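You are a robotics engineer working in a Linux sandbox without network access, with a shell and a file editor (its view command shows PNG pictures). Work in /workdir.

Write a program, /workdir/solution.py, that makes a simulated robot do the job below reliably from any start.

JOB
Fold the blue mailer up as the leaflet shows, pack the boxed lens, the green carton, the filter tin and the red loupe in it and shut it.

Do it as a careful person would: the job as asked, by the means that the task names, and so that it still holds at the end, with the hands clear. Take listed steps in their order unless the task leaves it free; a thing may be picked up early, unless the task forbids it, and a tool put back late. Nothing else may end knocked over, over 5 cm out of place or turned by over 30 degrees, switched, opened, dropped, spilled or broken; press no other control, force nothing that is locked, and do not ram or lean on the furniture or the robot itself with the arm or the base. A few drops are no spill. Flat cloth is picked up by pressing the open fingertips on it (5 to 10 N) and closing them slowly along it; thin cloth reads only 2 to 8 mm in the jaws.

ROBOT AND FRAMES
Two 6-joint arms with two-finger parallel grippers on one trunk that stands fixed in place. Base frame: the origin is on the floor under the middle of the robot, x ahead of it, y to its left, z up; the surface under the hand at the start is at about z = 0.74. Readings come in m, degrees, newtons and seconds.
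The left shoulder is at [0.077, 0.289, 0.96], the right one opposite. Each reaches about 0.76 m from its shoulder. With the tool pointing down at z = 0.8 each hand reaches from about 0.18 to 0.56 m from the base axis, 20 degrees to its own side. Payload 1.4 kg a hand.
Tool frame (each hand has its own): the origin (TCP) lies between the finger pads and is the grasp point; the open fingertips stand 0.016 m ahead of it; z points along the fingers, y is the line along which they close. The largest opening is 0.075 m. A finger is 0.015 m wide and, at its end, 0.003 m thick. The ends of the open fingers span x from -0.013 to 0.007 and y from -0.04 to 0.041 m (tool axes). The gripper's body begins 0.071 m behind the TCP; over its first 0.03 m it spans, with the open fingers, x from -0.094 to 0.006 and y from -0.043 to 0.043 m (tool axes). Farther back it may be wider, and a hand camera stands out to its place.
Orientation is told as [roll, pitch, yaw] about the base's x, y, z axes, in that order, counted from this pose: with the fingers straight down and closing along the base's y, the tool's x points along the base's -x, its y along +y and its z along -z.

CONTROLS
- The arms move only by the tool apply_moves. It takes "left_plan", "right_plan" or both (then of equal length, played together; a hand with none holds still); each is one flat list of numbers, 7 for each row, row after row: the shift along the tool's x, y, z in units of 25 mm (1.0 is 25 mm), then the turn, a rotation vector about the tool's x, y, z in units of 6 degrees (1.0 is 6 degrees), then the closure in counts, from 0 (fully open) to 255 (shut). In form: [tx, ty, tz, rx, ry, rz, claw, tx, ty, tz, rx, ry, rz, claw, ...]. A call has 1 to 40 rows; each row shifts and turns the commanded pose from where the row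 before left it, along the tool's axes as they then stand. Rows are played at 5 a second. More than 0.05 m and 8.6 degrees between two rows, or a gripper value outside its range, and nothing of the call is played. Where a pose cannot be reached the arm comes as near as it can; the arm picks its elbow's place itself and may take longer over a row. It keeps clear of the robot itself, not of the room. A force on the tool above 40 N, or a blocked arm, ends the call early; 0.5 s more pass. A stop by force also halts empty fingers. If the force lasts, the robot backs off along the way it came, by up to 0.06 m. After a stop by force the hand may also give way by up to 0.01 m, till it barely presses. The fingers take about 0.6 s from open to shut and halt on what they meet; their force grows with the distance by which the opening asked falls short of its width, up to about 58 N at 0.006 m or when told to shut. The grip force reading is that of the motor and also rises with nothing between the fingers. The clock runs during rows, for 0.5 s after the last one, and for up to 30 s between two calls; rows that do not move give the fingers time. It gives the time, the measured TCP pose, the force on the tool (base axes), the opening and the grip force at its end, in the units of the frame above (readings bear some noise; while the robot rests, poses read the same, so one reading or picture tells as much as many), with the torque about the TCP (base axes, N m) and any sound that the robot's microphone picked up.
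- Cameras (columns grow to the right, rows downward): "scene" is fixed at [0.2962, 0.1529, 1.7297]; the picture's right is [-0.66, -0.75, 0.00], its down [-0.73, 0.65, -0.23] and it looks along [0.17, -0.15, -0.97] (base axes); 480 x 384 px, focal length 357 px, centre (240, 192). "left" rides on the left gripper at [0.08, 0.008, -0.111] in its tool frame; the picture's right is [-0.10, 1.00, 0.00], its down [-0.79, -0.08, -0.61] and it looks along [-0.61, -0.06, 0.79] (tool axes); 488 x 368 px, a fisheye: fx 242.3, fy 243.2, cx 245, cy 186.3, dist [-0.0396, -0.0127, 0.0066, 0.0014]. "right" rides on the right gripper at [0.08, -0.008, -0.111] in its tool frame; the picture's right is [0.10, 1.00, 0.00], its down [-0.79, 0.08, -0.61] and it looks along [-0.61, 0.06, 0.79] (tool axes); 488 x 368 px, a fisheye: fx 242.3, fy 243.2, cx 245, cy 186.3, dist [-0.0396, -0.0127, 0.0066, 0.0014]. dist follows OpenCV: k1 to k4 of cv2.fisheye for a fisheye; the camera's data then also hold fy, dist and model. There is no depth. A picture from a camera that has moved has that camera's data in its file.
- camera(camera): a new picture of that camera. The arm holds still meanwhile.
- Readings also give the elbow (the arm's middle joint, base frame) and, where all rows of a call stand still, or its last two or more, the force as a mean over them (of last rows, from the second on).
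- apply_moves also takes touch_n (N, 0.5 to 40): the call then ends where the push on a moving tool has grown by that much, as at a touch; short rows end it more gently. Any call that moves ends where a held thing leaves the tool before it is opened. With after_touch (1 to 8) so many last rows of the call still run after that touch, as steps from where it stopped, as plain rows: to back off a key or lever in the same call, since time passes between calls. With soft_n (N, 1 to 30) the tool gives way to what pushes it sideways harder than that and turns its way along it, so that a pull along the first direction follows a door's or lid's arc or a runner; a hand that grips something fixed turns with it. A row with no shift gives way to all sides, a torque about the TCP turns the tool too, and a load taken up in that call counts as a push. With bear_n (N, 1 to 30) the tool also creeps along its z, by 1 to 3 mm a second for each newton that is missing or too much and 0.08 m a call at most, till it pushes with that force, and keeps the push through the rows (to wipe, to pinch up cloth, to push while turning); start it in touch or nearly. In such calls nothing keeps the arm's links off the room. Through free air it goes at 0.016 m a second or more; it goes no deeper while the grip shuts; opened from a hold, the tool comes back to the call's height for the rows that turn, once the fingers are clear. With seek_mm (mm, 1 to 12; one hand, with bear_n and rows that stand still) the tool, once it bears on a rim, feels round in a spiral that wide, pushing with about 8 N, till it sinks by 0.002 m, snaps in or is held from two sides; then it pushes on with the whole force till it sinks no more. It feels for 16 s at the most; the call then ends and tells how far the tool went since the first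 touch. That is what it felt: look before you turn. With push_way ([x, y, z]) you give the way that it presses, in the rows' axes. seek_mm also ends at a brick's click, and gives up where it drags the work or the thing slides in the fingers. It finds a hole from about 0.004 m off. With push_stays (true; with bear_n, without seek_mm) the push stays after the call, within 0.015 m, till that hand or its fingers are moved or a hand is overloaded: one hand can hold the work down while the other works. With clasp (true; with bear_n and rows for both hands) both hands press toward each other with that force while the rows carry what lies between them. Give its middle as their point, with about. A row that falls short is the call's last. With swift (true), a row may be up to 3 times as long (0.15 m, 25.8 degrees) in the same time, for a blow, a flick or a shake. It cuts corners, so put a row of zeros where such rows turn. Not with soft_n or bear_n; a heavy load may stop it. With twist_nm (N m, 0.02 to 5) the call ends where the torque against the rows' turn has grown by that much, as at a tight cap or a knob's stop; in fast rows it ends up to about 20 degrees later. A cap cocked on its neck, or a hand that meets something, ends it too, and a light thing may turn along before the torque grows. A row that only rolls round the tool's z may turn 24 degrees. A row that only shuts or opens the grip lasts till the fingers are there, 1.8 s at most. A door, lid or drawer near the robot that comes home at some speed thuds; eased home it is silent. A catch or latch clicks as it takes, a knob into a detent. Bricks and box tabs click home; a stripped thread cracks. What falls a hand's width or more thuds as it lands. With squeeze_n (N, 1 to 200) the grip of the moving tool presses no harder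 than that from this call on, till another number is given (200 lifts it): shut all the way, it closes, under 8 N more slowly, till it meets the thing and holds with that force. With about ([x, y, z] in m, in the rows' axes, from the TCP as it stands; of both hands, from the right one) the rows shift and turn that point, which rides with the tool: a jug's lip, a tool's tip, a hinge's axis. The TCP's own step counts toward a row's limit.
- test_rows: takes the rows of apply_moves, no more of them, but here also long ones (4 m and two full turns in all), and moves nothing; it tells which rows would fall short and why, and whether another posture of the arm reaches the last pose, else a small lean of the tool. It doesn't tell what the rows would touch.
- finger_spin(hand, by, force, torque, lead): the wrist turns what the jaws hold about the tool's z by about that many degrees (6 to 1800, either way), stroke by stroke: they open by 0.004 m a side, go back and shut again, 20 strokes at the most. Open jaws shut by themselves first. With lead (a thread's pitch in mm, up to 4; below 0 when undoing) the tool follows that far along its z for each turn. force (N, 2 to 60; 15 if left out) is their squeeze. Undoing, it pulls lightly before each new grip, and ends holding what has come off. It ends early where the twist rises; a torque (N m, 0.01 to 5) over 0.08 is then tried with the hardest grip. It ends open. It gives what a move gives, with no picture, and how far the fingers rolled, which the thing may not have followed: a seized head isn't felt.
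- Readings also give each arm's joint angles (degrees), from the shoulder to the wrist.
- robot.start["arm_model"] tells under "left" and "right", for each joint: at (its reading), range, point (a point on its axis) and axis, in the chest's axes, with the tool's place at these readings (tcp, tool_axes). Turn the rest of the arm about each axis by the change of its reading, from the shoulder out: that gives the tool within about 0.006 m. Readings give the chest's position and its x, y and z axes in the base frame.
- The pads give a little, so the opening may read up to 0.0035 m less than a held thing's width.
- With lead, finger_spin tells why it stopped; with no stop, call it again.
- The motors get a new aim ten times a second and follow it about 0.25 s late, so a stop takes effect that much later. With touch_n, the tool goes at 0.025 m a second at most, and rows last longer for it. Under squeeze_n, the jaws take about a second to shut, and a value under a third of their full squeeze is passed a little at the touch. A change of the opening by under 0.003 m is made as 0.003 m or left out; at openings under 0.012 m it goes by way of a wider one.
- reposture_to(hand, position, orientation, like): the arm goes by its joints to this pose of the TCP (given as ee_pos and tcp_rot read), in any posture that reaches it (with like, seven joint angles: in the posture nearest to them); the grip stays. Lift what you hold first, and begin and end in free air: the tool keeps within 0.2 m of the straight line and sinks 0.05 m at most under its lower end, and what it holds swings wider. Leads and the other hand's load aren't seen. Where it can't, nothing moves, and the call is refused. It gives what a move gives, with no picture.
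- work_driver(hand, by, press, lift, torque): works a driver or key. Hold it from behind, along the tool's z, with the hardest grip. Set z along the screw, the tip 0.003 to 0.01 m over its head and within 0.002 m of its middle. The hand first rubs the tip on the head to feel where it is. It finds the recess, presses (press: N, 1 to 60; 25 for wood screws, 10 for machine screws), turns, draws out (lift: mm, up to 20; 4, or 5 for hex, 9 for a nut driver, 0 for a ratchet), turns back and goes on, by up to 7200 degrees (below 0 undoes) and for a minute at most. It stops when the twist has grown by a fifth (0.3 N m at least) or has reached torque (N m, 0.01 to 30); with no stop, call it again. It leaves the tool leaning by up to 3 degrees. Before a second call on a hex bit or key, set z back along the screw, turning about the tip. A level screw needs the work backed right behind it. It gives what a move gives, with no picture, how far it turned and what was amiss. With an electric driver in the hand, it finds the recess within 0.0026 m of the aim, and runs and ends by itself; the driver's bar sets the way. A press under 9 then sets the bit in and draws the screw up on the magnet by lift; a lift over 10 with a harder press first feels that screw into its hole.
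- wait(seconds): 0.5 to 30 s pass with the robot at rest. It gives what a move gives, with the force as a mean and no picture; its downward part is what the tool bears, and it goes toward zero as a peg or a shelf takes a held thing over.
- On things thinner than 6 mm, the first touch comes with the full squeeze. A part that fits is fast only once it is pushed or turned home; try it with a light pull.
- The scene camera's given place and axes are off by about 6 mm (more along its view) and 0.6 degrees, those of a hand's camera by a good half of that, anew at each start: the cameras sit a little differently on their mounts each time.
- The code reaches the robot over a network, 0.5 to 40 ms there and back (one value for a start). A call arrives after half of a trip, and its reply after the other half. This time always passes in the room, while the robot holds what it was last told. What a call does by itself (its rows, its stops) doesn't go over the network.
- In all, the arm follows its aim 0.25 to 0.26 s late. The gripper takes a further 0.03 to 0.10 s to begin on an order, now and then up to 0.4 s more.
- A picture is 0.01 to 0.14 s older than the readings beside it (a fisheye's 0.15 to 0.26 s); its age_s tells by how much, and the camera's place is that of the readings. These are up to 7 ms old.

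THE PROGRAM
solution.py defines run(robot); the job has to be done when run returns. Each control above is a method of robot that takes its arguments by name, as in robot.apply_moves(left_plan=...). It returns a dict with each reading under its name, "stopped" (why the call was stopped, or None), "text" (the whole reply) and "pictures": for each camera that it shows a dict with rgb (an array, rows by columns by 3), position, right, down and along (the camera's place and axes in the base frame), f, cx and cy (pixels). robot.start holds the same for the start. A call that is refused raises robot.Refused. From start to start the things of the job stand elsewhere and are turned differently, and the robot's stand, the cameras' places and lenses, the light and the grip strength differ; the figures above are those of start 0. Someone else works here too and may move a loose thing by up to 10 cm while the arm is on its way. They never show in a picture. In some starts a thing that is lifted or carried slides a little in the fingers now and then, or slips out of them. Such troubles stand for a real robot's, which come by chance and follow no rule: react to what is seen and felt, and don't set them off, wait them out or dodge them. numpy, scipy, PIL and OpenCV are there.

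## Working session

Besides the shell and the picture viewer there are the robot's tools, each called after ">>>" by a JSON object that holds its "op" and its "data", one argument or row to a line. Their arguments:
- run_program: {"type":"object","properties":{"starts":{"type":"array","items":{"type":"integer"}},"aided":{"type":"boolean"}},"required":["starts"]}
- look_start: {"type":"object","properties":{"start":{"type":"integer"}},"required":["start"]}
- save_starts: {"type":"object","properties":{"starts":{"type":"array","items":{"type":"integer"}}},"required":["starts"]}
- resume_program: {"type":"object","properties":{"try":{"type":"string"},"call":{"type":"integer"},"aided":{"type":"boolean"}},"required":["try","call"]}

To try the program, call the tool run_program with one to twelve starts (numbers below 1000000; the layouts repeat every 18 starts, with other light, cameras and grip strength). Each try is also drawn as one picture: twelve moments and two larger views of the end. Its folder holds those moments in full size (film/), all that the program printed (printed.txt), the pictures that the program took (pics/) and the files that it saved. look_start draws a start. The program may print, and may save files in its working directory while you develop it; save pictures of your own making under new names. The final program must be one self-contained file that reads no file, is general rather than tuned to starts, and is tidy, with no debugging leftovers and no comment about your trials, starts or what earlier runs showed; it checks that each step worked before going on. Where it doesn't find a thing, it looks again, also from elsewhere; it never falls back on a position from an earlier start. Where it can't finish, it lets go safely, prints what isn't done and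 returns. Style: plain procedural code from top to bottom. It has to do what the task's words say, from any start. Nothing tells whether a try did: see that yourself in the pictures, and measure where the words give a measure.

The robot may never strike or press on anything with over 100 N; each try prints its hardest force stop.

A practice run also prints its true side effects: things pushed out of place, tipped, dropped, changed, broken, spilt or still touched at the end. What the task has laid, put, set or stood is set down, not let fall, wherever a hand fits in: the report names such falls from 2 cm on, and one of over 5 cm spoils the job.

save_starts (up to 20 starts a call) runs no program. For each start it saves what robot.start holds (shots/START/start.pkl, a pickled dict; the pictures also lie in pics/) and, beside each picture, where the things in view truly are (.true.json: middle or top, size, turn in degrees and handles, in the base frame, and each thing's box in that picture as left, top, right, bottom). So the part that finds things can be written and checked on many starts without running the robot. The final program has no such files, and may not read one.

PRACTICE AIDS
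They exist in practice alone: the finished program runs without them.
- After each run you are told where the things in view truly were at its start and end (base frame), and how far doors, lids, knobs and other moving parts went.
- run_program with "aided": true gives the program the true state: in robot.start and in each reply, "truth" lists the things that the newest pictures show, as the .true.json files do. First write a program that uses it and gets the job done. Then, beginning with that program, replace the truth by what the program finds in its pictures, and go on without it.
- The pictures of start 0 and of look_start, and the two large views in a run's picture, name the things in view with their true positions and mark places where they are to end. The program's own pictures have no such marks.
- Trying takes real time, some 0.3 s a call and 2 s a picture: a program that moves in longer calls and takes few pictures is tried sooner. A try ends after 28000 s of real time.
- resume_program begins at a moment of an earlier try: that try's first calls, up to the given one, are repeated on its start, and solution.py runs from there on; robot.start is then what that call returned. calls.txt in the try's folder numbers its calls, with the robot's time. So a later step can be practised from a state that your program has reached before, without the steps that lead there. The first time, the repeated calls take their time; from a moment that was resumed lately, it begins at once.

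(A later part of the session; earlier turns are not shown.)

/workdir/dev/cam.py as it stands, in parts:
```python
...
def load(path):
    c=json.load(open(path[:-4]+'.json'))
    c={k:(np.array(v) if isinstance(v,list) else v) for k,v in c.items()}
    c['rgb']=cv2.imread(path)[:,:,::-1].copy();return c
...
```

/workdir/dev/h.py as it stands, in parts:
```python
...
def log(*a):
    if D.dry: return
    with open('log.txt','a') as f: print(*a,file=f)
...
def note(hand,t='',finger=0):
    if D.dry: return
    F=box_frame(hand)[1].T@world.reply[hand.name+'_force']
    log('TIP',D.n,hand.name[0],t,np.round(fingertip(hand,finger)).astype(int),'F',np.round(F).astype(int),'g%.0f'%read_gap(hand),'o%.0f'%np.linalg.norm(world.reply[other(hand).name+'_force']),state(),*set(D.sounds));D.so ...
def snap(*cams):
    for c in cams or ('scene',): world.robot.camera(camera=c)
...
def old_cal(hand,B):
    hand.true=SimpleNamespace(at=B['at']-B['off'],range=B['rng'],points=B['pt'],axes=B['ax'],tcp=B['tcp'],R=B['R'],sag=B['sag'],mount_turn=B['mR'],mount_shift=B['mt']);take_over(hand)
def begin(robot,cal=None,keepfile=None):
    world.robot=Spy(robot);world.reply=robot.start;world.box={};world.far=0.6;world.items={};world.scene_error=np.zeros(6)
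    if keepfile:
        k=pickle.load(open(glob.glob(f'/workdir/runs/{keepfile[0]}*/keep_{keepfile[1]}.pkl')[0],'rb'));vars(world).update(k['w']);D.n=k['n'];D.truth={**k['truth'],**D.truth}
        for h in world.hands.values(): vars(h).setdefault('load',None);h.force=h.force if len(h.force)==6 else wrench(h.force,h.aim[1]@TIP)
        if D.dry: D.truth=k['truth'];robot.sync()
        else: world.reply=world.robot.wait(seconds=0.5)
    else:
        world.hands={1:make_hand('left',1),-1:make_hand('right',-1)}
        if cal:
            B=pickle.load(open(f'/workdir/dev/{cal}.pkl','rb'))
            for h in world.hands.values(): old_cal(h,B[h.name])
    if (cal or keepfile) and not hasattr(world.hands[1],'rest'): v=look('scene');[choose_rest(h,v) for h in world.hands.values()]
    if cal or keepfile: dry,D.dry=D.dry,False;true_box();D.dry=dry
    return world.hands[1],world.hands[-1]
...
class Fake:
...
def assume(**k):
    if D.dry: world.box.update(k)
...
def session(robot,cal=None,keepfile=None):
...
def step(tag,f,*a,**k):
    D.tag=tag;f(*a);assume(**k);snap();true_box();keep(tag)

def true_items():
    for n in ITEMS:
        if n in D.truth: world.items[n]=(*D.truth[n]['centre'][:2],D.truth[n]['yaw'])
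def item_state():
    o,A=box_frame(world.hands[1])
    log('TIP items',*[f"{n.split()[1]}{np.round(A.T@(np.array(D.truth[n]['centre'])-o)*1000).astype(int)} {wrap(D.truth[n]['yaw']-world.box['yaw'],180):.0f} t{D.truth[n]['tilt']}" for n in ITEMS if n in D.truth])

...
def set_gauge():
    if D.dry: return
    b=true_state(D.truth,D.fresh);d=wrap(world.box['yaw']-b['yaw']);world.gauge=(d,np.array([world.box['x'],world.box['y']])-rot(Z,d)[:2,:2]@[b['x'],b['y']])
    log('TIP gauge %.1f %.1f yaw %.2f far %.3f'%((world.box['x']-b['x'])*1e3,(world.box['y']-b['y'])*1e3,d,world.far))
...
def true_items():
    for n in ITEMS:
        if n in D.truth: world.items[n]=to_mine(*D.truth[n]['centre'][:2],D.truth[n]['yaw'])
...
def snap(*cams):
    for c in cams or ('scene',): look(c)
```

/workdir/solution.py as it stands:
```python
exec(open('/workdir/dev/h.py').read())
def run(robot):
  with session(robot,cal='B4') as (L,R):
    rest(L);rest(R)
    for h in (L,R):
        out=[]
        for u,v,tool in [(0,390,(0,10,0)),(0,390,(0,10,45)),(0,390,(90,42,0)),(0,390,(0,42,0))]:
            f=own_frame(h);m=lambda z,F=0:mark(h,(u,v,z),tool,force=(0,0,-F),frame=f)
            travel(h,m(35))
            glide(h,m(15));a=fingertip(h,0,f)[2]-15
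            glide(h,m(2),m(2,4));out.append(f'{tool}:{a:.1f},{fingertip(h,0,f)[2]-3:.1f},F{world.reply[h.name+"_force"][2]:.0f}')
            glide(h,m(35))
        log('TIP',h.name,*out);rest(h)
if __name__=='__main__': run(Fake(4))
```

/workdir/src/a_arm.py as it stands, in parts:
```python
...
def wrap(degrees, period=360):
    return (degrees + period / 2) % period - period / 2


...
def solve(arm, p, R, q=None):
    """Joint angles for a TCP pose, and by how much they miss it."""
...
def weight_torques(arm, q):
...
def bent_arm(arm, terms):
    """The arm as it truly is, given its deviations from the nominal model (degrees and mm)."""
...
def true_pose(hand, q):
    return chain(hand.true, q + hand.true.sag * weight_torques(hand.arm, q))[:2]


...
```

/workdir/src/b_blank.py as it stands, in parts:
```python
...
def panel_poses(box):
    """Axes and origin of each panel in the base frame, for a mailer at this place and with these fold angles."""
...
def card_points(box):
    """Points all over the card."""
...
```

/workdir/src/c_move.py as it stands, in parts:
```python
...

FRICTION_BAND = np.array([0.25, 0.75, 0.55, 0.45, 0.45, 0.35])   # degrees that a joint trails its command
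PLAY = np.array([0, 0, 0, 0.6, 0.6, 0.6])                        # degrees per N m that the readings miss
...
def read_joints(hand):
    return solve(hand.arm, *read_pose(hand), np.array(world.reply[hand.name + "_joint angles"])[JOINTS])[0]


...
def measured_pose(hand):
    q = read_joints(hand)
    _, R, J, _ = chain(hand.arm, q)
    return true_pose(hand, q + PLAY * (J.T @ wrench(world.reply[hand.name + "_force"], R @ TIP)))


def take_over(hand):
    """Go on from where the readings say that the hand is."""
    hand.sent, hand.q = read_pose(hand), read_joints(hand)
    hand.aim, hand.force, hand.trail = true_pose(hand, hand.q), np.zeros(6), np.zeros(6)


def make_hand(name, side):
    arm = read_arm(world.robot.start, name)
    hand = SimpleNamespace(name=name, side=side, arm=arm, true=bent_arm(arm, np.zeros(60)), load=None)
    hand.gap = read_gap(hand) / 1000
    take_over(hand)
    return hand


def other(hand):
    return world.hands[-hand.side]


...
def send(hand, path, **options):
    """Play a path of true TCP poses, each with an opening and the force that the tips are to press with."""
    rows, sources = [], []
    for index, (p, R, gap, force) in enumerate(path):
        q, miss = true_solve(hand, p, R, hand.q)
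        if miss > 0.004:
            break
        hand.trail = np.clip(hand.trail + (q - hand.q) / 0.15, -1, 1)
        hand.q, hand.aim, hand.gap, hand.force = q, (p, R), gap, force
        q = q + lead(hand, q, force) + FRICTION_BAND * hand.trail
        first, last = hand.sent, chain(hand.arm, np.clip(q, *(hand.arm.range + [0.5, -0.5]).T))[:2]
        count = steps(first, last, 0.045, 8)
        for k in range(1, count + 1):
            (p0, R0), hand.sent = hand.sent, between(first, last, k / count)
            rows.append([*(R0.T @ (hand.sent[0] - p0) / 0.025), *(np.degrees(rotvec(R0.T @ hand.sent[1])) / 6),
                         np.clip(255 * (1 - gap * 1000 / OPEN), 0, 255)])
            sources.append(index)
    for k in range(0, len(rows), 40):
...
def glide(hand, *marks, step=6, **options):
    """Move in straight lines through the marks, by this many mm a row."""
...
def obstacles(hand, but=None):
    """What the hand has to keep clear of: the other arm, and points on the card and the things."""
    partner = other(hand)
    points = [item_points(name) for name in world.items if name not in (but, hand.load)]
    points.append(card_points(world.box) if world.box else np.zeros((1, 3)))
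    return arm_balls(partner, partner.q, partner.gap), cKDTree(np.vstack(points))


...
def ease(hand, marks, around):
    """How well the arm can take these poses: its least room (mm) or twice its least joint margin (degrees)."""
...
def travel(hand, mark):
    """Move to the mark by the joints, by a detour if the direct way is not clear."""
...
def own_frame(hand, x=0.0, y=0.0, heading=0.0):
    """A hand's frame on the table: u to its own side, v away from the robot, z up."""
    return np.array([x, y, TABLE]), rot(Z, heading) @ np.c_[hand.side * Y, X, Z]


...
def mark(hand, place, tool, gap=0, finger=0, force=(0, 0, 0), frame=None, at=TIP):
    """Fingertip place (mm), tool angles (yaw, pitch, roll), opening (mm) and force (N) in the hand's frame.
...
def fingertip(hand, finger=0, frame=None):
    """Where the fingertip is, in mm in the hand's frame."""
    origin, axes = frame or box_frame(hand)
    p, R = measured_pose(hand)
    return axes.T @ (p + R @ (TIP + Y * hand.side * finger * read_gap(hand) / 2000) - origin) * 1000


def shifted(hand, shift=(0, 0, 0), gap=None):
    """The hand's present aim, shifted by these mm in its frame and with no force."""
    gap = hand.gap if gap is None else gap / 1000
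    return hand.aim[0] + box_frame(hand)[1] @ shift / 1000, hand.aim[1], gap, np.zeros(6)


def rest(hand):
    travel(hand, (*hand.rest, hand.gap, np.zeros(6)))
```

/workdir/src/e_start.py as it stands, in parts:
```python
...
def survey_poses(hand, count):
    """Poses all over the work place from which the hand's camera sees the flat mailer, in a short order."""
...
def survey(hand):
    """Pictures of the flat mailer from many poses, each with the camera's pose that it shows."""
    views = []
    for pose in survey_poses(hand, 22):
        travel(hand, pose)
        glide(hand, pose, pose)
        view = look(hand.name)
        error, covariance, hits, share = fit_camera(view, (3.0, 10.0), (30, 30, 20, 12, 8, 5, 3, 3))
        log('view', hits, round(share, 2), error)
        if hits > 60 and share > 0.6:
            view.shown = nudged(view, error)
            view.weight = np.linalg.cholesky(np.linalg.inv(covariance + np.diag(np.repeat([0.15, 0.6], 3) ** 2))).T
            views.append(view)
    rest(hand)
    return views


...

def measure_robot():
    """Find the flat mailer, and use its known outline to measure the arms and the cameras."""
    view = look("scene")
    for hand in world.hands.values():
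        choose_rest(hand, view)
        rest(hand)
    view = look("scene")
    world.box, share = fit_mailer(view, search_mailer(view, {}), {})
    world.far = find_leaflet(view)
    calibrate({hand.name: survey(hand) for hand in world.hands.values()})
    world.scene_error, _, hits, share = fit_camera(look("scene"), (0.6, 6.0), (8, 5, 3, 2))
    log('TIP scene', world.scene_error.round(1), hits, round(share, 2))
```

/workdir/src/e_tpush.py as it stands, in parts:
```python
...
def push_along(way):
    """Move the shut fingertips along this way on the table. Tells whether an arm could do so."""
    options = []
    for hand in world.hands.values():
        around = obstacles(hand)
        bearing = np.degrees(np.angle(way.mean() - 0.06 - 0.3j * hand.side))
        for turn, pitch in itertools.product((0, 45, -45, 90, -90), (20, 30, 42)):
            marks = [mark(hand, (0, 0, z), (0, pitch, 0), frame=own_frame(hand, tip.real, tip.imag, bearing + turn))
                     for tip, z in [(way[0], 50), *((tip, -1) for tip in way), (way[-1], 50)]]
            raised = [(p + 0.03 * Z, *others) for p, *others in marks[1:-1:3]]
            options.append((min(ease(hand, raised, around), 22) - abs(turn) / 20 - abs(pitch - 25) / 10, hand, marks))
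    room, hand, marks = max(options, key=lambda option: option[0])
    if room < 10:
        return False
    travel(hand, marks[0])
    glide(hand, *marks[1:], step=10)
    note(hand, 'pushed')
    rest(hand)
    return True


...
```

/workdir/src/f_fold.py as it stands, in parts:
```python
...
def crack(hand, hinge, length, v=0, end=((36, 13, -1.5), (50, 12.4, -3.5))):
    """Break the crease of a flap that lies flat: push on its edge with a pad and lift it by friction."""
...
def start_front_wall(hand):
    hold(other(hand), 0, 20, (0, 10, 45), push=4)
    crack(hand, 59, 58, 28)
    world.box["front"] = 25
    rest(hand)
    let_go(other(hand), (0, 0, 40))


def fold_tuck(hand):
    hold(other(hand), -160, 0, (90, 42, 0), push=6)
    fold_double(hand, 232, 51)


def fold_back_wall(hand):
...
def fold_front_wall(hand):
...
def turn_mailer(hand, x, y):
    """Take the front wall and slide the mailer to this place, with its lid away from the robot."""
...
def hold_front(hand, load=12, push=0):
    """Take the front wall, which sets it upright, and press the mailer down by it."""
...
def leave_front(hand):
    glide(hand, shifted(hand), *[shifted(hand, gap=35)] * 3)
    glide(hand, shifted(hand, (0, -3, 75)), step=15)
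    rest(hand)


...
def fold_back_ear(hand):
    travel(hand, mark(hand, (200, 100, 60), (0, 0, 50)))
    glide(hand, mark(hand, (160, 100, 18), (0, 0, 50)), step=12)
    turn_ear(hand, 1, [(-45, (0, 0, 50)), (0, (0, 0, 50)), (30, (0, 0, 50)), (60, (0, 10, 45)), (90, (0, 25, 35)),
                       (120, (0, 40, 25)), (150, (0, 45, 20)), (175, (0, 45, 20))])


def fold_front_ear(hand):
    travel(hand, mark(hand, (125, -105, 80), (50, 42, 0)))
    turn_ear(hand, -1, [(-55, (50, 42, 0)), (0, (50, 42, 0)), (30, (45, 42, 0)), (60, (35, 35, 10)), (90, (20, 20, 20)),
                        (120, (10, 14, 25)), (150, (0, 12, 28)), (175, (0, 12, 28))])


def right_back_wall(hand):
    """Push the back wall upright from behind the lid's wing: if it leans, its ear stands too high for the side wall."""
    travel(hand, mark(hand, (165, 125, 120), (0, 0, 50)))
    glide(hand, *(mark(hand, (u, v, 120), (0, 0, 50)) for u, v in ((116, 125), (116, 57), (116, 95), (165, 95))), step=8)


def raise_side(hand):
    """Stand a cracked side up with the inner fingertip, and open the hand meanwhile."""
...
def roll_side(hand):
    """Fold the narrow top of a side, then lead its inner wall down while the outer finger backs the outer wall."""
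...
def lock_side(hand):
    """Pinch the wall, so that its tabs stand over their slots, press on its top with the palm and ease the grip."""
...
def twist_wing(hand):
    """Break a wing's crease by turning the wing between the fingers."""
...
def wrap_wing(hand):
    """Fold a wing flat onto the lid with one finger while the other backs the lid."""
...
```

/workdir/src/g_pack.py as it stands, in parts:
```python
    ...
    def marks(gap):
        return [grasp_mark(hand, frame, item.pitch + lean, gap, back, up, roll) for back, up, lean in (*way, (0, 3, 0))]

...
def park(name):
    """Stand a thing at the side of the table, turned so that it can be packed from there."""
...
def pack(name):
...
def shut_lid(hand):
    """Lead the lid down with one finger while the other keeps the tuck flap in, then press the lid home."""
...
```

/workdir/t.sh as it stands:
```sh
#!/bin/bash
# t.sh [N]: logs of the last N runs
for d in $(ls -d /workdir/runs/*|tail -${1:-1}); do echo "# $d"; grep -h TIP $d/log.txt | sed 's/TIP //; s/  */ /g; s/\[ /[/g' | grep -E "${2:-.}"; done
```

```bash
cd /workdir && cat > dev/replay.py <<'E'
exec(open('/workdir/dev/h.py').read())
class Replay(Fake):
    """feeds the pictures (and the readings beside them) of a run"""
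    def __init__(s,run,n):
        Fake.__init__(s,n);s.P=pickle.load(open(glob.glob(f'/workdir/runs/{run}*/pics.pkl')[0],'rb'));s.k=0
    def apply_moves(s,**k): return dict(s.P[min(s.k,len(s.P)-1)]['reply'],text='',stopped=None)
    def camera(s,camera):
        p=s.P[s.k];s.k+=1;assert p['cam']==camera,(p['cam'],camera)
        return dict(pictures={camera:p['pic']})
E
cat > /tmp/fr.py <<'E'
exec(open('/workdir/dev/replay.py').read())
send=_send
L,R=begin(Replay('079',0));rec={'left':[],'right':[]}
l0=look
def look(n):
    if n!='scene':
        h=L if n=='left' else R
        qc=solve(h.arm,*h.sent,h.q)[0];q=read_joints(h)
        rec[n].append((q-qc,h.trail.copy(),weight_torques(h.arm,q),q-h.q,(true_pose(h,q)[0]-h.aim[0])*1e3))
    return l0(n)
measure_robot()
for n,r in rec.items():
    E,T,G,A,P=map(np.array,zip(*r));print(n,'pos err mean',P.mean(0),'sd',P.std(0))
    for j in range(6):
        M=np.c_[T[:,j],np.ones(len(T)),G[:,j]];c=np.linalg.lstsq(M,E[:,j],rcond=None)[0];c2=np.linalg.lstsq(M[:,:2],E[:,j],rcond=None)[0]
        print(j,c,'res %.2f'%np.std(M@c-E[:,j]),c2,'res %.2f'%np.std(M[:,:2]@c2-E[:,j]),'now %.2f'%np.sqrt((A[:,j]**2).mean()),'G',G[:,j].min().round(1),G[:,j].max().round(1))
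E
cd /tmp && time python3 fr.py
```

```text
left pos err mean [-0.406  0.845 -0.383] sd [1.571 1.159 1.457]
0 [-0.281 -0.087  0.   ] res 0.15 [-0.281 -0.087] res 0.15 now 0.19 G 0.0 0.0
1 [-0.682 -0.058  0.01 ] res 0.29 [-0.676  0.005] res 0.29 now 0.30 G 3.3 10.0
2 [-0.355 -0.624  0.155] res 0.41 [-0.375 -0.008] res 0.41 now 0.44 G 3.4 4.6
3 [-0.402  0.183  0.053] res 0.36 [-0.409  0.211] res 0.36 now 0.42 G -0.3 1.0
4 [-0.44  -0.048  0.547] res 0.15 [-0.484 -0.022] res 0.16 now 0.17 G -0.1 0.3
5 [-0.348 -0.107  2.488] res 0.21 [-0.346 -0.121] res 0.21 now 0.24 G -0.0 0.0
right pos err mean [-0.688 -0.67  -0.967] sd [1.385 1.252 1.229]
0 [-0.197 -0.04   0.   ] res 0.16 [-0.197 -0.04 ] res 0.16 now 0.17 G 0.0 0.0
1 [-0.688 -0.036  0.017] res 0.32 [-0.677  0.075] res 0.32 now 0.34 G 3.2 9.9
2 [-0.424  1.002 -0.248] res 0.34 [-0.394  0.017] res 0.35 now 0.38 G 3.4 4.6
3 [-0.417 -0.03   0.394] res 0.31 [-0.469  0.181] res 0.34 now 0.38 G -0.3 1.0
4 [-0.44   0.006  0.65 ] res 0.17 [-0.492  0.038] res 0.18 now 0.19 G -0.1 0.3
5 [-0.444 -0.026 -2.249] res 0.21 [-0.445 -0.013] res 0.21 now 0.23 G -0.0 0.0
real	0m27.135s
user	0m26.741s
sys	0m0.613s
```

```bash
cd /workdir && ls -d runs/07[5-9]* runs/08* | while read d; do echo $d $(stat -c %y $d/calls.txt | cut -c12-19) $(stat -c %y $d/solution.py | cut -c12-19) $(tail -1 $d/calls.txt | cut -c1-80); done; ls runs | awk -F_ '{print $1}' | uniq -c | sort -rn | head -3; head -3 runs/079_start0/calls.txt | cut -c1-200; for f in runs/074*/calls.txt runs/077*/calls.txt; do tail -1 $f | cut -c1-100; done
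```

```text
runs/075_start4 00:00:00 10:33:01 291 659.4 s camera
runs/076_start4 00:00:00 10:43:58 280 650.8 s apply_moves
runs/077_start4 00:00:00 10:46:43 311 757.3 s apply_moves
runs/078_start0 00:00:00 11:03:55 1 0.0 s camera
runs/078_start1 00:00:00 11:03:55 1 0.1 s camera
runs/078_start10 00:00:00 11:03:55 1 0.1 s camera
runs/079_start0 00:00:00 11:04:27 216 482.6 s camera
runs/080_start0 00:00:00 11:13:29 291 643.9 s apply_moves
runs/081_start4 00:00:00 11:23:08 37 88.0 s apply_moves
      3 078
      2 022
      1 081
1 0.0 s camera
2 3.9 s apply_moves
3 8.5 s apply_moves
272 626.5 s camera
311 757.3 s apply_moves
```

```bash
cd /workdir && python3 - <<'E'
import re
def sub(f,a,b,n=1):
    s=open(f).read();assert s.count(a)>=1,(f,a);open(f,'w').write(s.replace(a,b) if n==0 else s.replace(a,b,n))
sub('src/c_move.py','FRICTION_BAND = np.array([0.25, 0.75, 0.55, 0.45, 0.45, 0.35])   # degrees that a joint trails its command','FRICTION_BAND = np.array([0.25, 0.7, 0.5, 0.45, 0.45, 0.35])    # degrees that a joint trails its command')
sub('src/c_move.py','true=bent_arm(arm, np.zeros(60)), load=None)\n','true=bent_arm(arm, np.zeros(60)), load=None,\n                           friction=FRICTION_BAND, level=TABLE + 0.0025)\n')
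sub('src/c_move.py','FRICTION_BAND * hand.trail','hand.friction * hand.trail')
sub('src/c_move.py','return np.array([x, y, TABLE]), rot','return np.array([x, y, hand.level]), rot')
sub('src/e_start.py','''    views = []
    for pose in survey_poses(hand, 22):
        travel(hand, pose)
        glide(hand, pose, pose)
        view = look(hand.name)
''','''    views, lags = [], [FRICTION_BAND] * 6
    for pose in survey_poses(hand, 20):
        travel(hand, pose)
        glide(hand, pose)
        view = look(hand.name)
        lags.append((solve(hand.arm, *hand.sent, hand.q)[0] - view.q) * hand.trail)
''')
sub('src/e_start.py','''    rest(hand)
    return views
''','''    hand.friction = np.mean(lags, 0)
    rest(hand)
    return views
''')
sub('src/e_start.py','''def measure_robot():''','''def feel_level(hand):
    """Touch the flat card in a few places to learn at what height the fingertips meet the table."""
    spots = [R @ PANELS[name].rim.mean(0) + t for name, (R, t) in panel_poses(world.box).items() if "top" not in name]
    spots.sort(key=lambda spot: np.hypot(spot[0] - 0.39, spot[1] - 0.06 * hand.side))
    around, heights = obstacles(hand), []
    for spot, tool in zip(spots, itertools.cycle([(0, 15, 35), (40, 35, 0), (0, 15, 10)])):
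        frame = own_frame(hand, *spot[:2])
        high, low = (mark(hand, (0, 0, z), tool, force=(0, 0, -load), frame=frame) for z, load in ((35, 0), (2, 5)))
        if len(heights) < 3 and ease(hand, [high], around) > 15:
            travel(hand, high)
            glide(hand, (*low[:3], high[3]), low)
            heights.append(fingertip(hand, 0, frame)[2] - 3.5)
            glide(hand, high, step=12)
    hand.level += np.median(heights or [0]) / 1000
    log('TIP level', np.round(heights, 1), hand.friction.round(2))
    rest(hand)


def measure_robot():''')
sub('src/e_start.py','''    log('TIP scene', world.scene_error.round(1), hits, round(share, 2))
''','''    log('TIP scene', world.scene_error.round(1), hits, round(share, 2))
    for hand in world.hands.values():
        feel_level(hand)
''')
sub('src/e_tpush.py','''for tip, z in [(way[0], 50), *((tip, -1) for tip in way), (way[-1], 50)]]
            raised = [(p + 0.03 * Z, *others) for p, *others in marks[1:-1:3]]''','''for tip, z in [(way[0], 50), *((tip, -1) for tip in way)]]
            raised = [(p + 0.03 * Z, *others) for p, *others in marks[1::3]]''')
sub('src/e_tpush.py','''    note(hand, 'pushed')
''','''    for _ in range(2):
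        lag = (marks[-1][0] - measured_pose(hand)[0]) * [1, 1, 0]
        if np.linalg.norm(lag) > 0.003:
            glide(hand, (hand.aim[0] + lag, *marks[-1][1:]))
        log('TIP lag', np.round(lag * 1000, 1), np.round(fingertip(hand)[2], 1))
    glide(hand, shifted(hand, (0, 0, 50)), step=15)
    note(hand, 'pushed')
''')
sub('dev/h.py',"for h in world.hands.values(): vars(h).setdefault('load',None);","for h in world.hands.values(): vars(h).setdefault('friction',FRICTION_BAND);vars(h).setdefault('level',TABLE+(0.0028 if keepfile[0]=='079' else 0));vars(h).setdefault('load',None);")
sub('dev/h.py',"mount_shift=B['mt']);take_over(hand)","mount_shift=B['mt']);hand.level=TABLE;take_over(hand)")
E
cat runs/079_start0/solution.py; cat runs/074*/solution.py runs/073*/solution.py runs/042*/solution.py runs/077*/solution.py
```

```text
exec(open('/workdir/dev/h.py').read())
def clear_table():
    for name in ITEMS:
        if abs(world.items[name][1])<0.34 or cKDTree(card_points(world.box)[:,:2]).query(world.items[name][:2])[0]<0.07:
            park(name);snap();true_items()
def run(robot):
  with session(robot) as (L,R):
    measure_robot();set_gauge();true_items();keep('cal')
    clear_table();keep('clear')
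    station_mailer();keep('station')
if __name__=='__main__': run(Fake(4))
exec(open('/workdir/dev/h.py').read())
def at_wing(hand, radius, angle, z, tool, gap, finger=0, force=0, behind=0):
    cos, sin = polar(1, angle)
    place = (82 + radius * cos + behind * sin, 60 - radius * sin + behind * cos, z)
    return mark(hand, place, tool, gap, finger, (-force * sin, -force * cos, 0))
def twist_wing(hand):
    def grip(radius, angle, gap): return at_wing(hand, radius, angle, 120 + (radius - 22) / 2, (90 - angle, 60, 0), gap)
    travel(hand, grip(85, 0, 40))
    glide(hand, grip(22, 0, 40), step=12)
    glide(hand, *[grip(22, 0, 0)] * 4);note(hand,'grip')
    glide(hand, *(grip(22, a, 0) for a in range(10, 61, 10)));note(hand,'turned')
    glide(hand, grip(22, 30, 0), *[grip(22, 30, 25)] * 3, grip(75, 30, 25),step=10);note(hand,'rest')
    world.box['wingL' if hand.side>0 else 'wingR']=28
def wrap_wing(hand):
    def tip(radius, angle, gap, force=0): return at_wing(hand, radius, angle, 102, (90, 68, 0), gap, -1, force, 3)
    travel(hand, tip(75, -5, 50))
    glide(hand, tip(38, -5, 50),step=10)
    for a in [(38,25,50,1),(38,50,55,3),(37,75,58,3),(35,100,58,3),(32,125,46,3),(29,150,28,3),(27,172,12,2),(27,176,0,0),(27,176,0,0),(27,150,30,0),(33,110,58,0),(50,60,62,0),(90,30,62)]:
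        glide(hand,tip(*a));note(hand,a,-1)
def run(robot):
  with session(robot,keepfile=('073','sides')) as (L,R):
    hold_front(R,15)
    step('twistL',twist_wing,L)
    step('wrapL',wrap_wing,L,wingL=95)
    rest(L);leave_front(R);hold_front(L,15)
    step('twistR',twist_wing,R)
    step('wrapR',wrap_wing,R,wingR=95)
    rest(R)
    step('wings',leave_front,L)
if __name__=='__main__': run(Fake(4))
exec(open('/workdir/dev/h.py').read())
def side(hand):
    crack(hand,155,63,-35,((32,11,-1),(40,8,-2)))
    hold_front(other(hand))
    raise_side(hand)
def run(robot):
  with session(robot,keepfile=('072','hold')) as (L,R):
    step('sideL',side,L)
    step('rollL',roll_side,L)
    step('lockL',lock_side,L)
    glide(L,shifted(L,(20,-30,40)));rest(L)
    step('sides',leave_front,R)
if __name__=='__main__': run(Fake(4))
exec(open('/workdir/dev/h.py').read())
def run(robot):
  with session(robot,keepfile=('041','front')) as (L,R):
    step('turn',turn_mailer,L,0.39,0.0)
    step('earsL',fold_ears,L)
    step('earsR',fold_ears,R)
if __name__=='__main__': run(Fake(4))
exec(open('/workdir/dev/h.py').read())
def run(robot):
  with session(robot,keepfile=('074','wings')) as (L,R):
    world.far=0.66
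    for n in ITEMS: step(n.split()[1],pack,n);item_state()
    step('shut',shut_lid,R);item_state()
if __name__=='__main__': run(Fake(4))
```

```bash
cd /workdir && cat > /tmp/ic.py <<'E'
exec(open('/workdir/dev/h.py').read())
rows=[]
for name in ITEMS:
    ims=[]
    for n in range(18):
        T={t['name']:t for t in json.load(open(f'/workdir/shots/{n}/pics/000_scene.true.json'))['things']}
        im=pickle.load(open(f'/workdir/shots/{n}/start.pkl','rb'))['pictures']['scene']['rgb']
        b=T.get(name,{}).get('box')
        if not b: ims.append(np.zeros((120,120,3),np.uint8));continue
        c=((b[0]+b[2])/2,(b[1]+b[3])/2)
        ims.append(cv2.resize(cv2.getRectSubPix(np.uint8(im),(40,40),c),(120,120),interpolation=cv2.INTER_CUBIC))
    rows+=[np.hstack(ims[:9]),np.hstack(ims[9:])]
cv2.imwrite('/tmp/v.png',np.vstack(rows)[...,::-1])
E
cd /tmp && python3 ic.py
```

```text
(no output)
```

View /tmp/v.png

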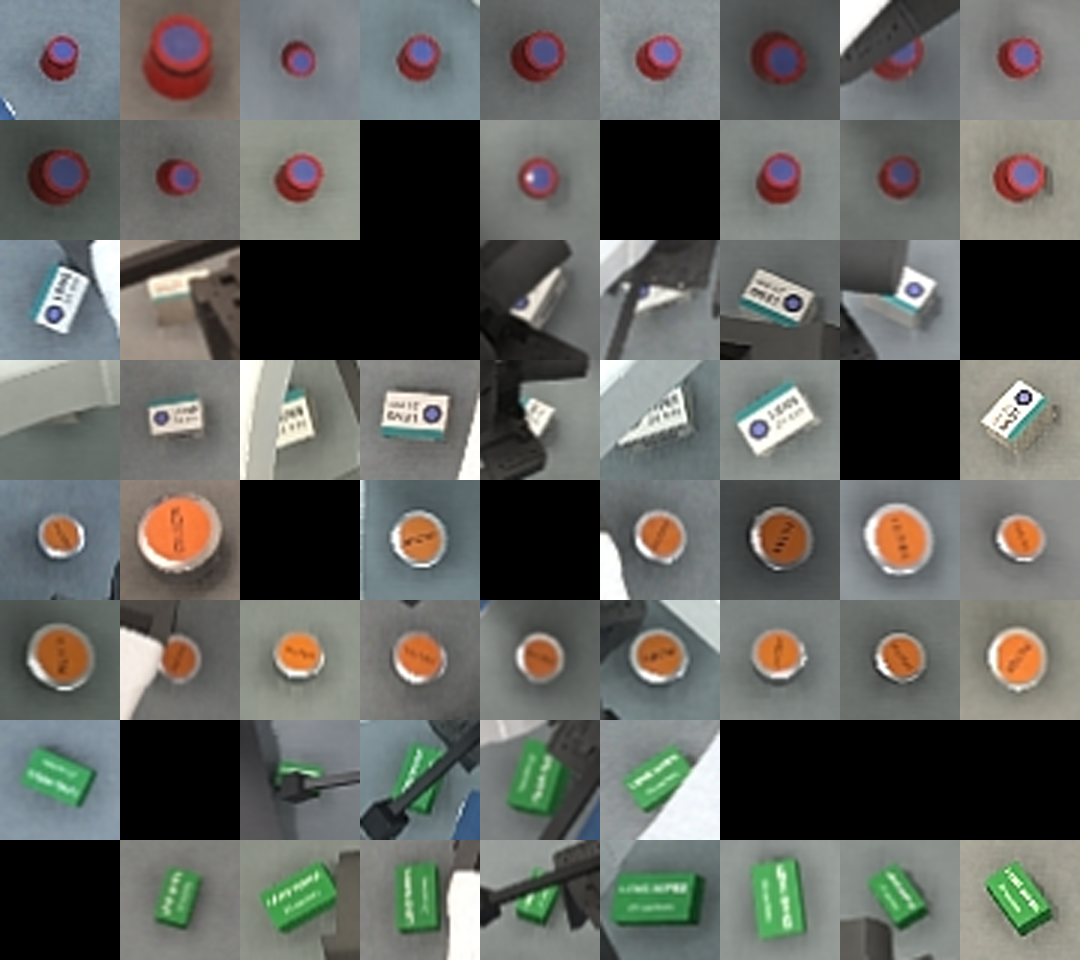

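```bash
cd /workdir && cat runs/070*/solution.py | tail -22; cat runs/072*/solution.py | tail -12; cat runs/068*/solution.py | tail -12; cat runs/041*/solution.py | tail -12; grep -h TIP runs/072*/log.txt runs/073*/log.txt | cut -c5-120 | head -50
```

```text
exec(open('/workdir/dev/h.py').read())
def ears(hand):
    hold_front(other(hand))
    s='L' if hand.side>0 else 'R'
    fold_back_ear(hand);world.box['bear'+s]=88
    fold_front_ear(hand);world.box['fear'+s]=88
def side(hand):
    s='L' if hand.side>0 else 'R'
    right_back_wall(hand);assume(back=84)
    hold_front(other(hand),20,5)
    crack(hand,155,63,-35)
    hold_front(other(hand))
    raise_side(hand)
def run(robot):
  with session(robot,keepfile=('068','earsR')) as (L,R):
    step('sideR',side,R)
    step('rollR',roll_side,R)
    step('lockR',lock_side,R)
if __name__=='__main__': run(Fake(4))
    glide(hand, pad(134,0), pad(130,0,0,-2),*[pad(123,0,p,-2) for p in (3,5,8,10)],step=4);note(hand,'pushed',1)
    for a in [(123,2,10,2,12),(123,5,9,3,14),(123,9,7,3,20),(122,14,5,3,28),(121,22,4,3,35),(119,32,3,2,40),(116,45,2,2,42),(118,30,2,0,42),(135,20,0,0,42)]:
        glide(hand,pad(*a),step=4);note(hand,a,1)
def side(hand):
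    hold_front(other(hand),20,5)
    crack_side(hand)
def run(robot):
  with session(robot,keepfile=('070','lockR')) as (L,R):
    glide(R,shifted(R,(20,-30,40)));rest(R);leave_front(L)
    step('hold',hold_front,R,20,5)
    step('crack',crack_side,L)
if __name__=='__main__': run(Fake(4))
    crack(hand,155,63,-35)
    hold_front(other(hand))
    raise_side(hand)
def run(robot):
  with session(robot,keepfile=('042','turn')) as (L,R):
    step('earsL',ears,L)
    rest(L);leave_front(R)
    step('earsR',ears,R)
    step('sideR',side,R)
    step('rollR',roll_side,R)
    step('lockR',lock_side,R)
if __name__=='__main__': run(Fake(4))
exec(open('/workdir/dev/h.py').read())
def run(robot):
  with session(robot,cal='B4') as (L,R):
    rest(L);rest(R);snap();true_box()
    step('crack',start_front_wall,R)
    step('tuck',fold_tuck,L,tuck=94)
    step('back',fold_back_wall,L,back=82,bearL=-8,bearR=-8,tuck=86)
    step('front',fold_front_wall,R)
if __name__=='__main__': run(Fake(4))
161 r front [ 40 -64  16] F [ 2 -1 20] g2 o1 front=90 back=88 tuck=74 fearR=90 bearR=90 outerR=90 topR=91 innerR=88 
== keep hold call 162 
165 l pushed [216 -37   1] F [ 9 -1  1] g58 o21 
166 l (123, 2, 10, 2, 12) [215 -36   8] F [8 0 0] g58 o21 outerL=2
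167 l (123, 5, 9, 3, 14) [214 -35  17] F [8 1 0] g58 o20 topL=5 innerL=5
168 l (123, 9, 7, 3, 20) [212 -36  26] F [6 0 1] g58 o21 topL=8 innerL=8
169 l (122, 14, 5, 3, 28) [209 -36  35] F [4 1 0] g58 o21 outerL=7
170 l (121, 22, 4, 3, 35) [202 -36  51] F [3 0 0] g57 o20 outerL=12 topL=12 innerL=12
171 l (119, 32, 3, 2, 40) [187 -35  69] F [ 0  1 -1] g57 o19 outerL=1 topL=0 innerL=0
172 l (116, 45, 2, 2, 42) [167 -37  87] F [0 0 0] g57 o20 
173 l (118, 30, 2, 0, 42) [191 -37  59] F [-1  0  0] g57 o20 
174 l (135, 20, 0, 0, 42) [222 -36  47] F [ 0 -1  1] g57 o20 
== keep crack call 175 
166 l crack [198 -36  44] F [6 1 2] g58 o21 front=90 back=88 tuck=74 fearR=90 bearR=90 outerR=90 topR=91 innerR=88 f
169 r front [ 40 -59  18] F [-2  2  9] g2 o1 topL=-0 innerL=10
171 l low [234 -12   4] F [ 1 -1  1] g0 o8 
172 l under [212 -10   3] F [ 3 -1 -1] g0 o9 
173 l (106, 12) [207 -10  21] F [ 2  0 -1] g0 o10 topL=6 innerL=19
174 l (96, 22) [189  -5  42] F [ 2  1 -1] g0 o9 outerL=10 topL=12 innerL=27
175 l (82, 34) [167  -4  52] F [3 0 0] g0 o10 outerL=24
176 l (73, 48) [142  -4  64] F [2 0 0] g10 o8 bearL=84 outerL=50 topL=7 innerL=19
177 l (71, 66) [118  -4  77] F [2 1 1] g35 o8 bearL=87 outerL=70 topL=6 innerL=17
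178 l (71, 80) [101  -6  82] F [2 0 1] g55 o9 bearL=89 outerL=82
179 l (71, 88) [89 -7 81] F [ 1 -1  0] g55 o7 outerL=90
== keep sideL call 180 
181 l (92, 73) [83 -8 77] F [5 0 2] g54 o8 topL=17 innerL=26
182 l (89, 73) [80 -7 74] F [6 0 2] g54 o8 topL=28
183 l (83, 69) [74 -7 66] F [ 2 -1  4] g51 o9 topL=55
184 l (78, 61) [75 -6 51] F [1 0 4] g45 o7 topL=99 innerL=24
185 l (75, 65) [72 -1 58] F [ 0 -1  1] g42 o9 outerL=80 topL=89 innerL=19
186 l (60, 63) [58  4 58] F [2 0 2] g46 o8 outerL=85 topL=84
187 l (56, 48) [54  6 44] F [ 0 -3  3] g46 o8 topL=88 innerL=31
188 l (58, 38) [59  7 30] F [ 0 -2  4] g41 o7 outerL=88 topL=98 innerL=40
189 l (63, 29) [67  5 14] F [0 1 2] g35 o8 innerL=58
190 l (69, 22) [69  5 10] F [-1  0  3] g29 o9 innerL=62
191 l (76, 18) [74  5  9] F [ 1 -4  9] g24 o9 topL=85 innerL=79
== keep rollL call 192 
195 l (15, 18, 3) [104   7   7] F [ 0  0 -1] g18 o12 topL=82 innerL=97 heard: click, click click, click
196 l (15, 0, 3) [96  7  7] F [-1  0 -1] g8 o13 outerL=90
197 l (13, 0, 22) [100   9   6] F [ 0 -7 25] g8 o10 
198 l (13, 7, 22) [100  10   7] F [ 0 -4 24] g9 o13 
199 l (13, 10, 22) [101  10   6] F [ 1 -5 25] g10 o13 topL=92 innerL=89
200 l (13, 14, 22) [101  10   6] F [-1 -5 24] g14 o12 
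201 l (13, 20, 0) [104  11   6] F [ 0 -1  1] g20 o13 
202 l (18, 30, 0) [109  15  15] F [ 0  0 -1] g30 o14 
203 l (70, 30, 0) [110  11  66] F [ 0  0 -1] g30 o14 
== keep lockL call 204 
== keep sides call 210 
```

```bash
cd /workdir && cat > dev/seq.py <<'E'
exec(open('/workdir/dev/h.py').read())
def clear_table():
    for name in ITEMS:
        if abs(world.items[name][1])<0.34 or cKDTree(card_points(world.box)[:,:2]).query(world.items[name][:2])[0]<0.07:
            for _ in range(2):
                park(name);want=world.items[name];snap();true_items()
                if np.hypot(*np.subtract(want,world.items[name])[:2])<0.02: break
def S(h): return h.name[0].upper()
def ears(hand):
    hold_front(other(hand))
    fold_back_ear(hand);world.box['bear'+S(hand)]=88
    fold_front_ear(hand);world.box['fear'+S(hand)]=88
def away(hand): rest(hand);leave_front(other(hand))
def side(hand):
    hold_front(other(hand),20,5)
    crack(hand,155,63,-35,((32,11,-1),(40,8,-2)))
    hold_front(other(hand))
    raise_side(hand)
def lock(hand):
    roll_side(hand);lock_side(hand);glide(hand,shifted(hand,(20,-30,40)))
    world.box.update({k+S(hand):90 for k in('outer','top','inner')});rest(hand)
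def wing(hand):
    hold_front(other(hand),15);twist_wing(hand);wrap_wing(hand)
def lidhand(): return world.hands[1 if abs(wrap(world.box['yaw']))<90 else -1]
def steps_():
    L,R=world.hands[1],world.hands[-1]
    def cal(): measure_robot();set_gauge();true_items()
    def tuck(): fold_tuck(lidhand());assume(tuck=94)
    def back(): fold_back_wall(lidhand());assume(bearL=-8,bearR=-8,tuck=86)
    def righted(): right_back_wall(R);assume(back=84);rest(R)
    return [('cal',cal),('clear',clear_table),('station',station_mailer),('crack',lambda:start_front_wall(other(lidhand()))),('tuck',tuck),('back',back),
      ('front',lambda:fold_front_wall(other(lidhand()))),('turn',lambda:turn_mailer(lidhand(),max(.39,world.far-.36),0)),
      ('earsL',lambda:(ears(L),away(L))),('earsR',lambda:(ears(R),rest(R))),('righted',righted),('sideR',lambda:side(R)),('lockR',lambda:lock(R)),
      ('wingR',lambda:(wing(R),away(R))) if 0 else ('offR',lambda:leave_front(L)),('sideL',lambda:side(L)),('lockL',lambda:lock(L)),('wingL',lambda:(wing(L),away(L))),('wingR',lambda:(wing(R),away(R))),
      *[(n.split()[1],lambda n=n:(pack(n),snap(),item_state())) for n in ITEMS],('shut',lambda:(shut_lid(R),snap(),item_state()))]
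def go(robot,keepfile=None,last=None,first=None,pre=None,cal=None):
    with session(robot,cal=cal,keepfile=keepfile) as (L,R):
        if pre: pre()
        T=steps_();tags=[t for t,_ in T];i=tags.index(first) if first else tags.index(keepfile[1])+1 if keepfile else 0
        for tag,f in T[i:tags.index(last)+1 if last else None]: step(tag,f)
E
cat > solution.py <<'E'
exec(open('/workdir/dev/seq.py').read())
def run(robot):
    go(robot,('079','station'),pre=clear_table)
if __name__=='__main__': run(Fake(0))
E
cd /tmp && time python3 /workdir/solution.py
```

```text
  near ('tuck', 'l', 'cmdother') (-12, array([236,   0,  45]))
  near ('tuck', 'l', 'other') (15, array([236,   0,  45]))
  near ('back', 'r', 'front') (-1, array([80,  0, 14]))
  near ('back', 'l', 'tuck') (-3, array([216,   0,  26]))
  near ('back', 'r', 'tuck') (-7, array([44,  0,  4]))
  near ('front', 'l', 'wingL') (1, array([ 16, -30,  22]))
  near ('front', 'r', 'cmdother') (0, array([36, 40, 39]))
  near ('front', 'r', 'other') (17, array([22, 40, 23]))
  near ('turn', 'l', 'front') (-3, array([-62, -28,  28]))
  near ('turn', 'l', 'wingL') (-7, array([  4, -76,  32]))
  near ('turn', 'l', 'tuck') (-21, array([ 27, -76,  28]))
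  near ('earsL', 'r', 'front') (-6, array([ 40, -59,  20]))
  near ('earsL', 'l', 'bearL') (-4, array([127,  61,  18]))
  near ('earsL', 'l', 'wingL') (0, array([100,  25,  18]))
  near ('earsL', 'l', 'fearL') (-7, array([125, -46,  18]))
  near ('earsL', 'l', 'front') (-2, array([ 53, -53,  18]))
  near ('earsR', 'l', 'front') (-6, array([ 40, -59,  20]))
  near ('earsR', 'r', 'bearR') (-4, array([127,  61,  18]))
  near ('earsR', 'r', 'wingR') (0, array([100,  25,  18]))
  near ('earsR', 'r', 'trunk') (12, array([ 125, -105,   80]))
  near ('earsR', 'r', 'fearR') (-8, array([125, -46,  18]))
  near ('earsR', 'r', 'front') (-3, array([ 53, -53,  18]))
  near ('righted', 'r', 'wingR') (-7, array([116,  72, 120]))
  near ('sideR', 'l', 'front') (-6, array([ 40, -59,  20]))
  near ('lockR', 'r', 'tuck') (-4, array([78, 14, 44]))
  near ('lockR', 'r', 'bearR') (-3, array([90, 14, 14]))
  near ('lockR', 'r', 'fearR') (-3, array([90, 14, 13]))
  near ('offR', 'l', 'front') (-6, array([ 40, -59,  20]))
  near ('sideL', 'r', 'front') (-4, array([ 40, -59,  20]))
  near ('lockL', 'l', 'tuck') (-6, array([78, 14, 44]))
  near ('lockL', 'l', 'bearL') (-4, array([90, 14, 13]))
  near ('wingL', 'r', 'front') (-4, array([ 40, -59,  20]))
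  near ('wingL', 'l', 'wingL') (-10, array([ 55,  55, 102]))
  near ('wingL', 'l', 'lid') (-8, array([ 56,  59, 102]))
  near ('wingR', 'l', 'front') (-6, array([ 40, -59,  20]))
  near ('wingR', 'r', 'wingR') (-10, array([ 55,  55, 102]))
  near ('wingR', 'r', 'lid') (-7, array([ 58,  57, 102]))
  near ('carton', 'l', 'wingR') (3, array([-29, -18,  10]))
  near ('shut', 'r', 'tuck') (-6, array([  0,   9, 144]))
real	0m37.667s
user	0m37.495s
sys	0m0.243s
```

>>> {"op": "resume_program", "data": {
  "try": "079_start0",
  "call": 216,
  "aided": true
}}

```text
start 0: the program ran to its end; ended at 690 s after 76 calls; force stops 0; side effects: none; picture: runs/082_start0/film.png
truly, at the start (base frame, m): blue mailer middle [0.554, -0.024, 0.741], turned 78.0 degrees; boxed lens middle [0.384, 0.222, 0.753], turned -65.0 degrees; blue mailer inside top [0.55, -0.023, 0.743], turned 78.0 degrees; green carton middle [0.519, 0.338, 0.751], turned 26.0 degrees; filter tin middle [0.403, -0.342, 0.75], turned 164.0 degrees; red loupe middle [0.544, -0.312, 0.754], turned -17.0 degrees; blue mailer right lid wing middle [0.402, 0.113, 0.741], turned to 0.0 degrees (shut 90.0, open 0.0); blue mailer tuck flap middle [0.302, 0.028, 0.741], turned to -0.0 degrees (shut 90.0, open 0.0); blue mailer lid middle [0.383, 0.011, 0.741], turned to -0.0 degrees (shut 90.0, open 0.0); blue mailer right back ear middle [0.492, 0.107, 0.741], turned to 0.0 degrees (shut 90.0, open 0.0); blue mailer left lid wing middle [0.361, -0.09, 0.741], turned to 0.0 degrees (shut 90.0, open 0.0); blue mailer back wall middle [0.467, -0.006, 0.741], turned to -0.0 degrees (shut 90.0, open 0.0); blue mailer left back ear middle [0.446, -0.12, 0.741], turned to 0.0 degrees (shut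 90.0, open 0.0); blue mailer right outer wall middle [0.578, 0.096, 0.741], turned to -0.0 degrees (shut 90.0, open 0.0); blue mailer right wall top middle [0.585, 0.128, 0.741], turned to 0.0 degrees (shut 90.0, open 0.0); blue mailer right inner wall middle [0.591, 0.159, 0.741], turned to 0.0 degrees (shut 90.0, open 0.0)
truly, at the end (base frame, m): blue mailer middle [0.391, -0.182, 0.741], turned -15.0 degrees; boxed lens middle [0.389, 0.394, 0.753], turned -122.0 degrees; blue mailer inside top [0.392, -0.178, 0.743], turned -15.0 degrees; green carton middle [0.519, 0.338, 0.751], turned 26.0 degrees; filter tin middle [0.373, -0.409, 0.75], turned -66.0 degrees; red loupe middle [0.552, -0.414, 0.754], turned -46.0 degrees; blue mailer left front ear middle [0.262, -0.223, 0.767], turned to -20.4 degrees (shut 90.0, open 0.0); blue mailer front wall middle [0.375, -0.244, 0.77], turned to 80.1 degrees (shut 90.0, open 0.0); blue mailer right front ear middle [0.483, -0.282, 0.767], turned to -20.4 degrees (shut 90.0, open 0.0); blue mailer left outer wall middle [0.273, -0.151, 0.742], turned to 0.3 degrees (shut 90.0, open 0.0); blue mailer left wall top middle [0.241, -0.142, 0.742], turned to -0.5 degrees (shut 90.0, open 0.0); blue mailer left inner wall middle [0.211, -0.134, 0.741], turned to -0.4 degrees (shut 90.0, open 0.0); blue mailer right outer wall middle [0.509, -0.213, 0.742], turned to 0.1 degrees (shut 90.0, open 0.0); blue mailer right wall top middle [0.541, -0.222, 0.742], turned to 0.5 degrees (shut 90.0, open 0.0); blue mailer back wall middle [0.414, -0.097, 0.741], turned to -0.0 degrees (shut 90.0, open 0.0); blue mailer left back ear middle [0.301, -0.068, 0.742], turned to 0.1 degrees (shut 90.0, open 0.0)
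truly, parts that move: blue mailer right lid wing turns from 90 (shut) to 0 (open) degrees: 0 at the start, 0 to 1.1 on the way, 1.1 at the end; blue mailer tuck flap turns from 90 (shut) to 0 (open) degrees: -0 at the start, -0 to 14.3 on the way, 0.4 at the end; blue mailer lid turns from 90 (shut) to 0 (open) degrees: -0 at the start, -0 to -0 on the way, 0 at the end; blue mailer right back ear turns from 90 (shut) to 0 (open) degrees: 0 at the start, 0 to 1.3 on the way, 1.1 at the end; blue mailer left lid wing turns from 90 (shut) to 0 (open) degrees: 0 at the start, 0 to 0.1 on the way, 0.1 at the end; blue mailer back wall turns from 90 (shut) to 0 (open) degrees: -0 at the start, -1 to -0 on the way, -0 at the end; blue mailer left back ear turns from 90 (shut) to 0 (open) degrees: 0 at the start, 0 to 0.1 on the way, 0.1 at the end; blue mailer right outer wall turns from 90 (shut) to 0 (open) degrees: -0 at the start, -0 to 0.9 on the way, 0.1 at the end
```

```bash
cd /workdir; ./t.sh | cut -c1-260
```

```text
# /workdir/runs/082_start0
park boxed lens 47.50838656161535 left 28.468489426196243 15 [0.39 0.4 0.743] -30
221 l grip [282 104 6] F [0 -2 -2] g51 o1 X=392 Y=-18 yaw=-9
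222 l lifted [268 83 103] F [0 0 0] g51 o1 
233 r crack [102 23 42] F [12 0 4] g58 o23 front=43
== keep crack call 240 front=18
245 l crack [282 0 15] F [14 0 -1] g58 o26 tuck=14
249 l (36, 135) [202 -11 7] F [1 1 1] g0 o25 tuck=0
250 l (35, 178) [200 -14 2] F [6 -2 22] g0 o24 
251 l (45, 60) [263 0 27] F [0 -1 1] g0 o26 
== keep tuck call 258 
264 l lifted [180 1 119] F [2 -1 -1] g0 o25 
267 l rest [271 0 4] F [-1 0 1] g0 o24 
268 l (140, 42) [169 2 87] F [1 1 0] g0 o24 
269 l (43, 126) [31 -6 25] F [-1 0 1] g0 o25 
273 l (43, 150) [27 -15 2] F [9 0 17] g0 o1 Y=-182 yaw=-15
274 l (54, 60) [96 1 37] F [0 0 0] g0 o1 
== keep back call 278 
283 r (43, 135) [27 35 32] F [5 -3 8] g0 o19 front=138 fearR=-5 fearL=-5
284 r (43, 150) [21 35 25] F [10 -2 18] g0 o21 front=150 fearR=-36 fearL=-36
285 r (54, 60) [85 40 47] F [-1 0 -1] g0 o21 front=80 fearR=-20 fearL=-20
== keep front call 292 
FAIL Trouble a pose is out of the left arm's reach | travel:178 < turn_mailer:135 < <lambda>:32 < step:131 | l:[511. -223. 151.] F[0.0, 0.5, -1.0] q[-13. -2. 120. 53. 91. 1.] r:[207. -54. 169.] F[1.7, 0.6, 0.2] q[-16. -1. 119. 57. 90. 1.] 
```

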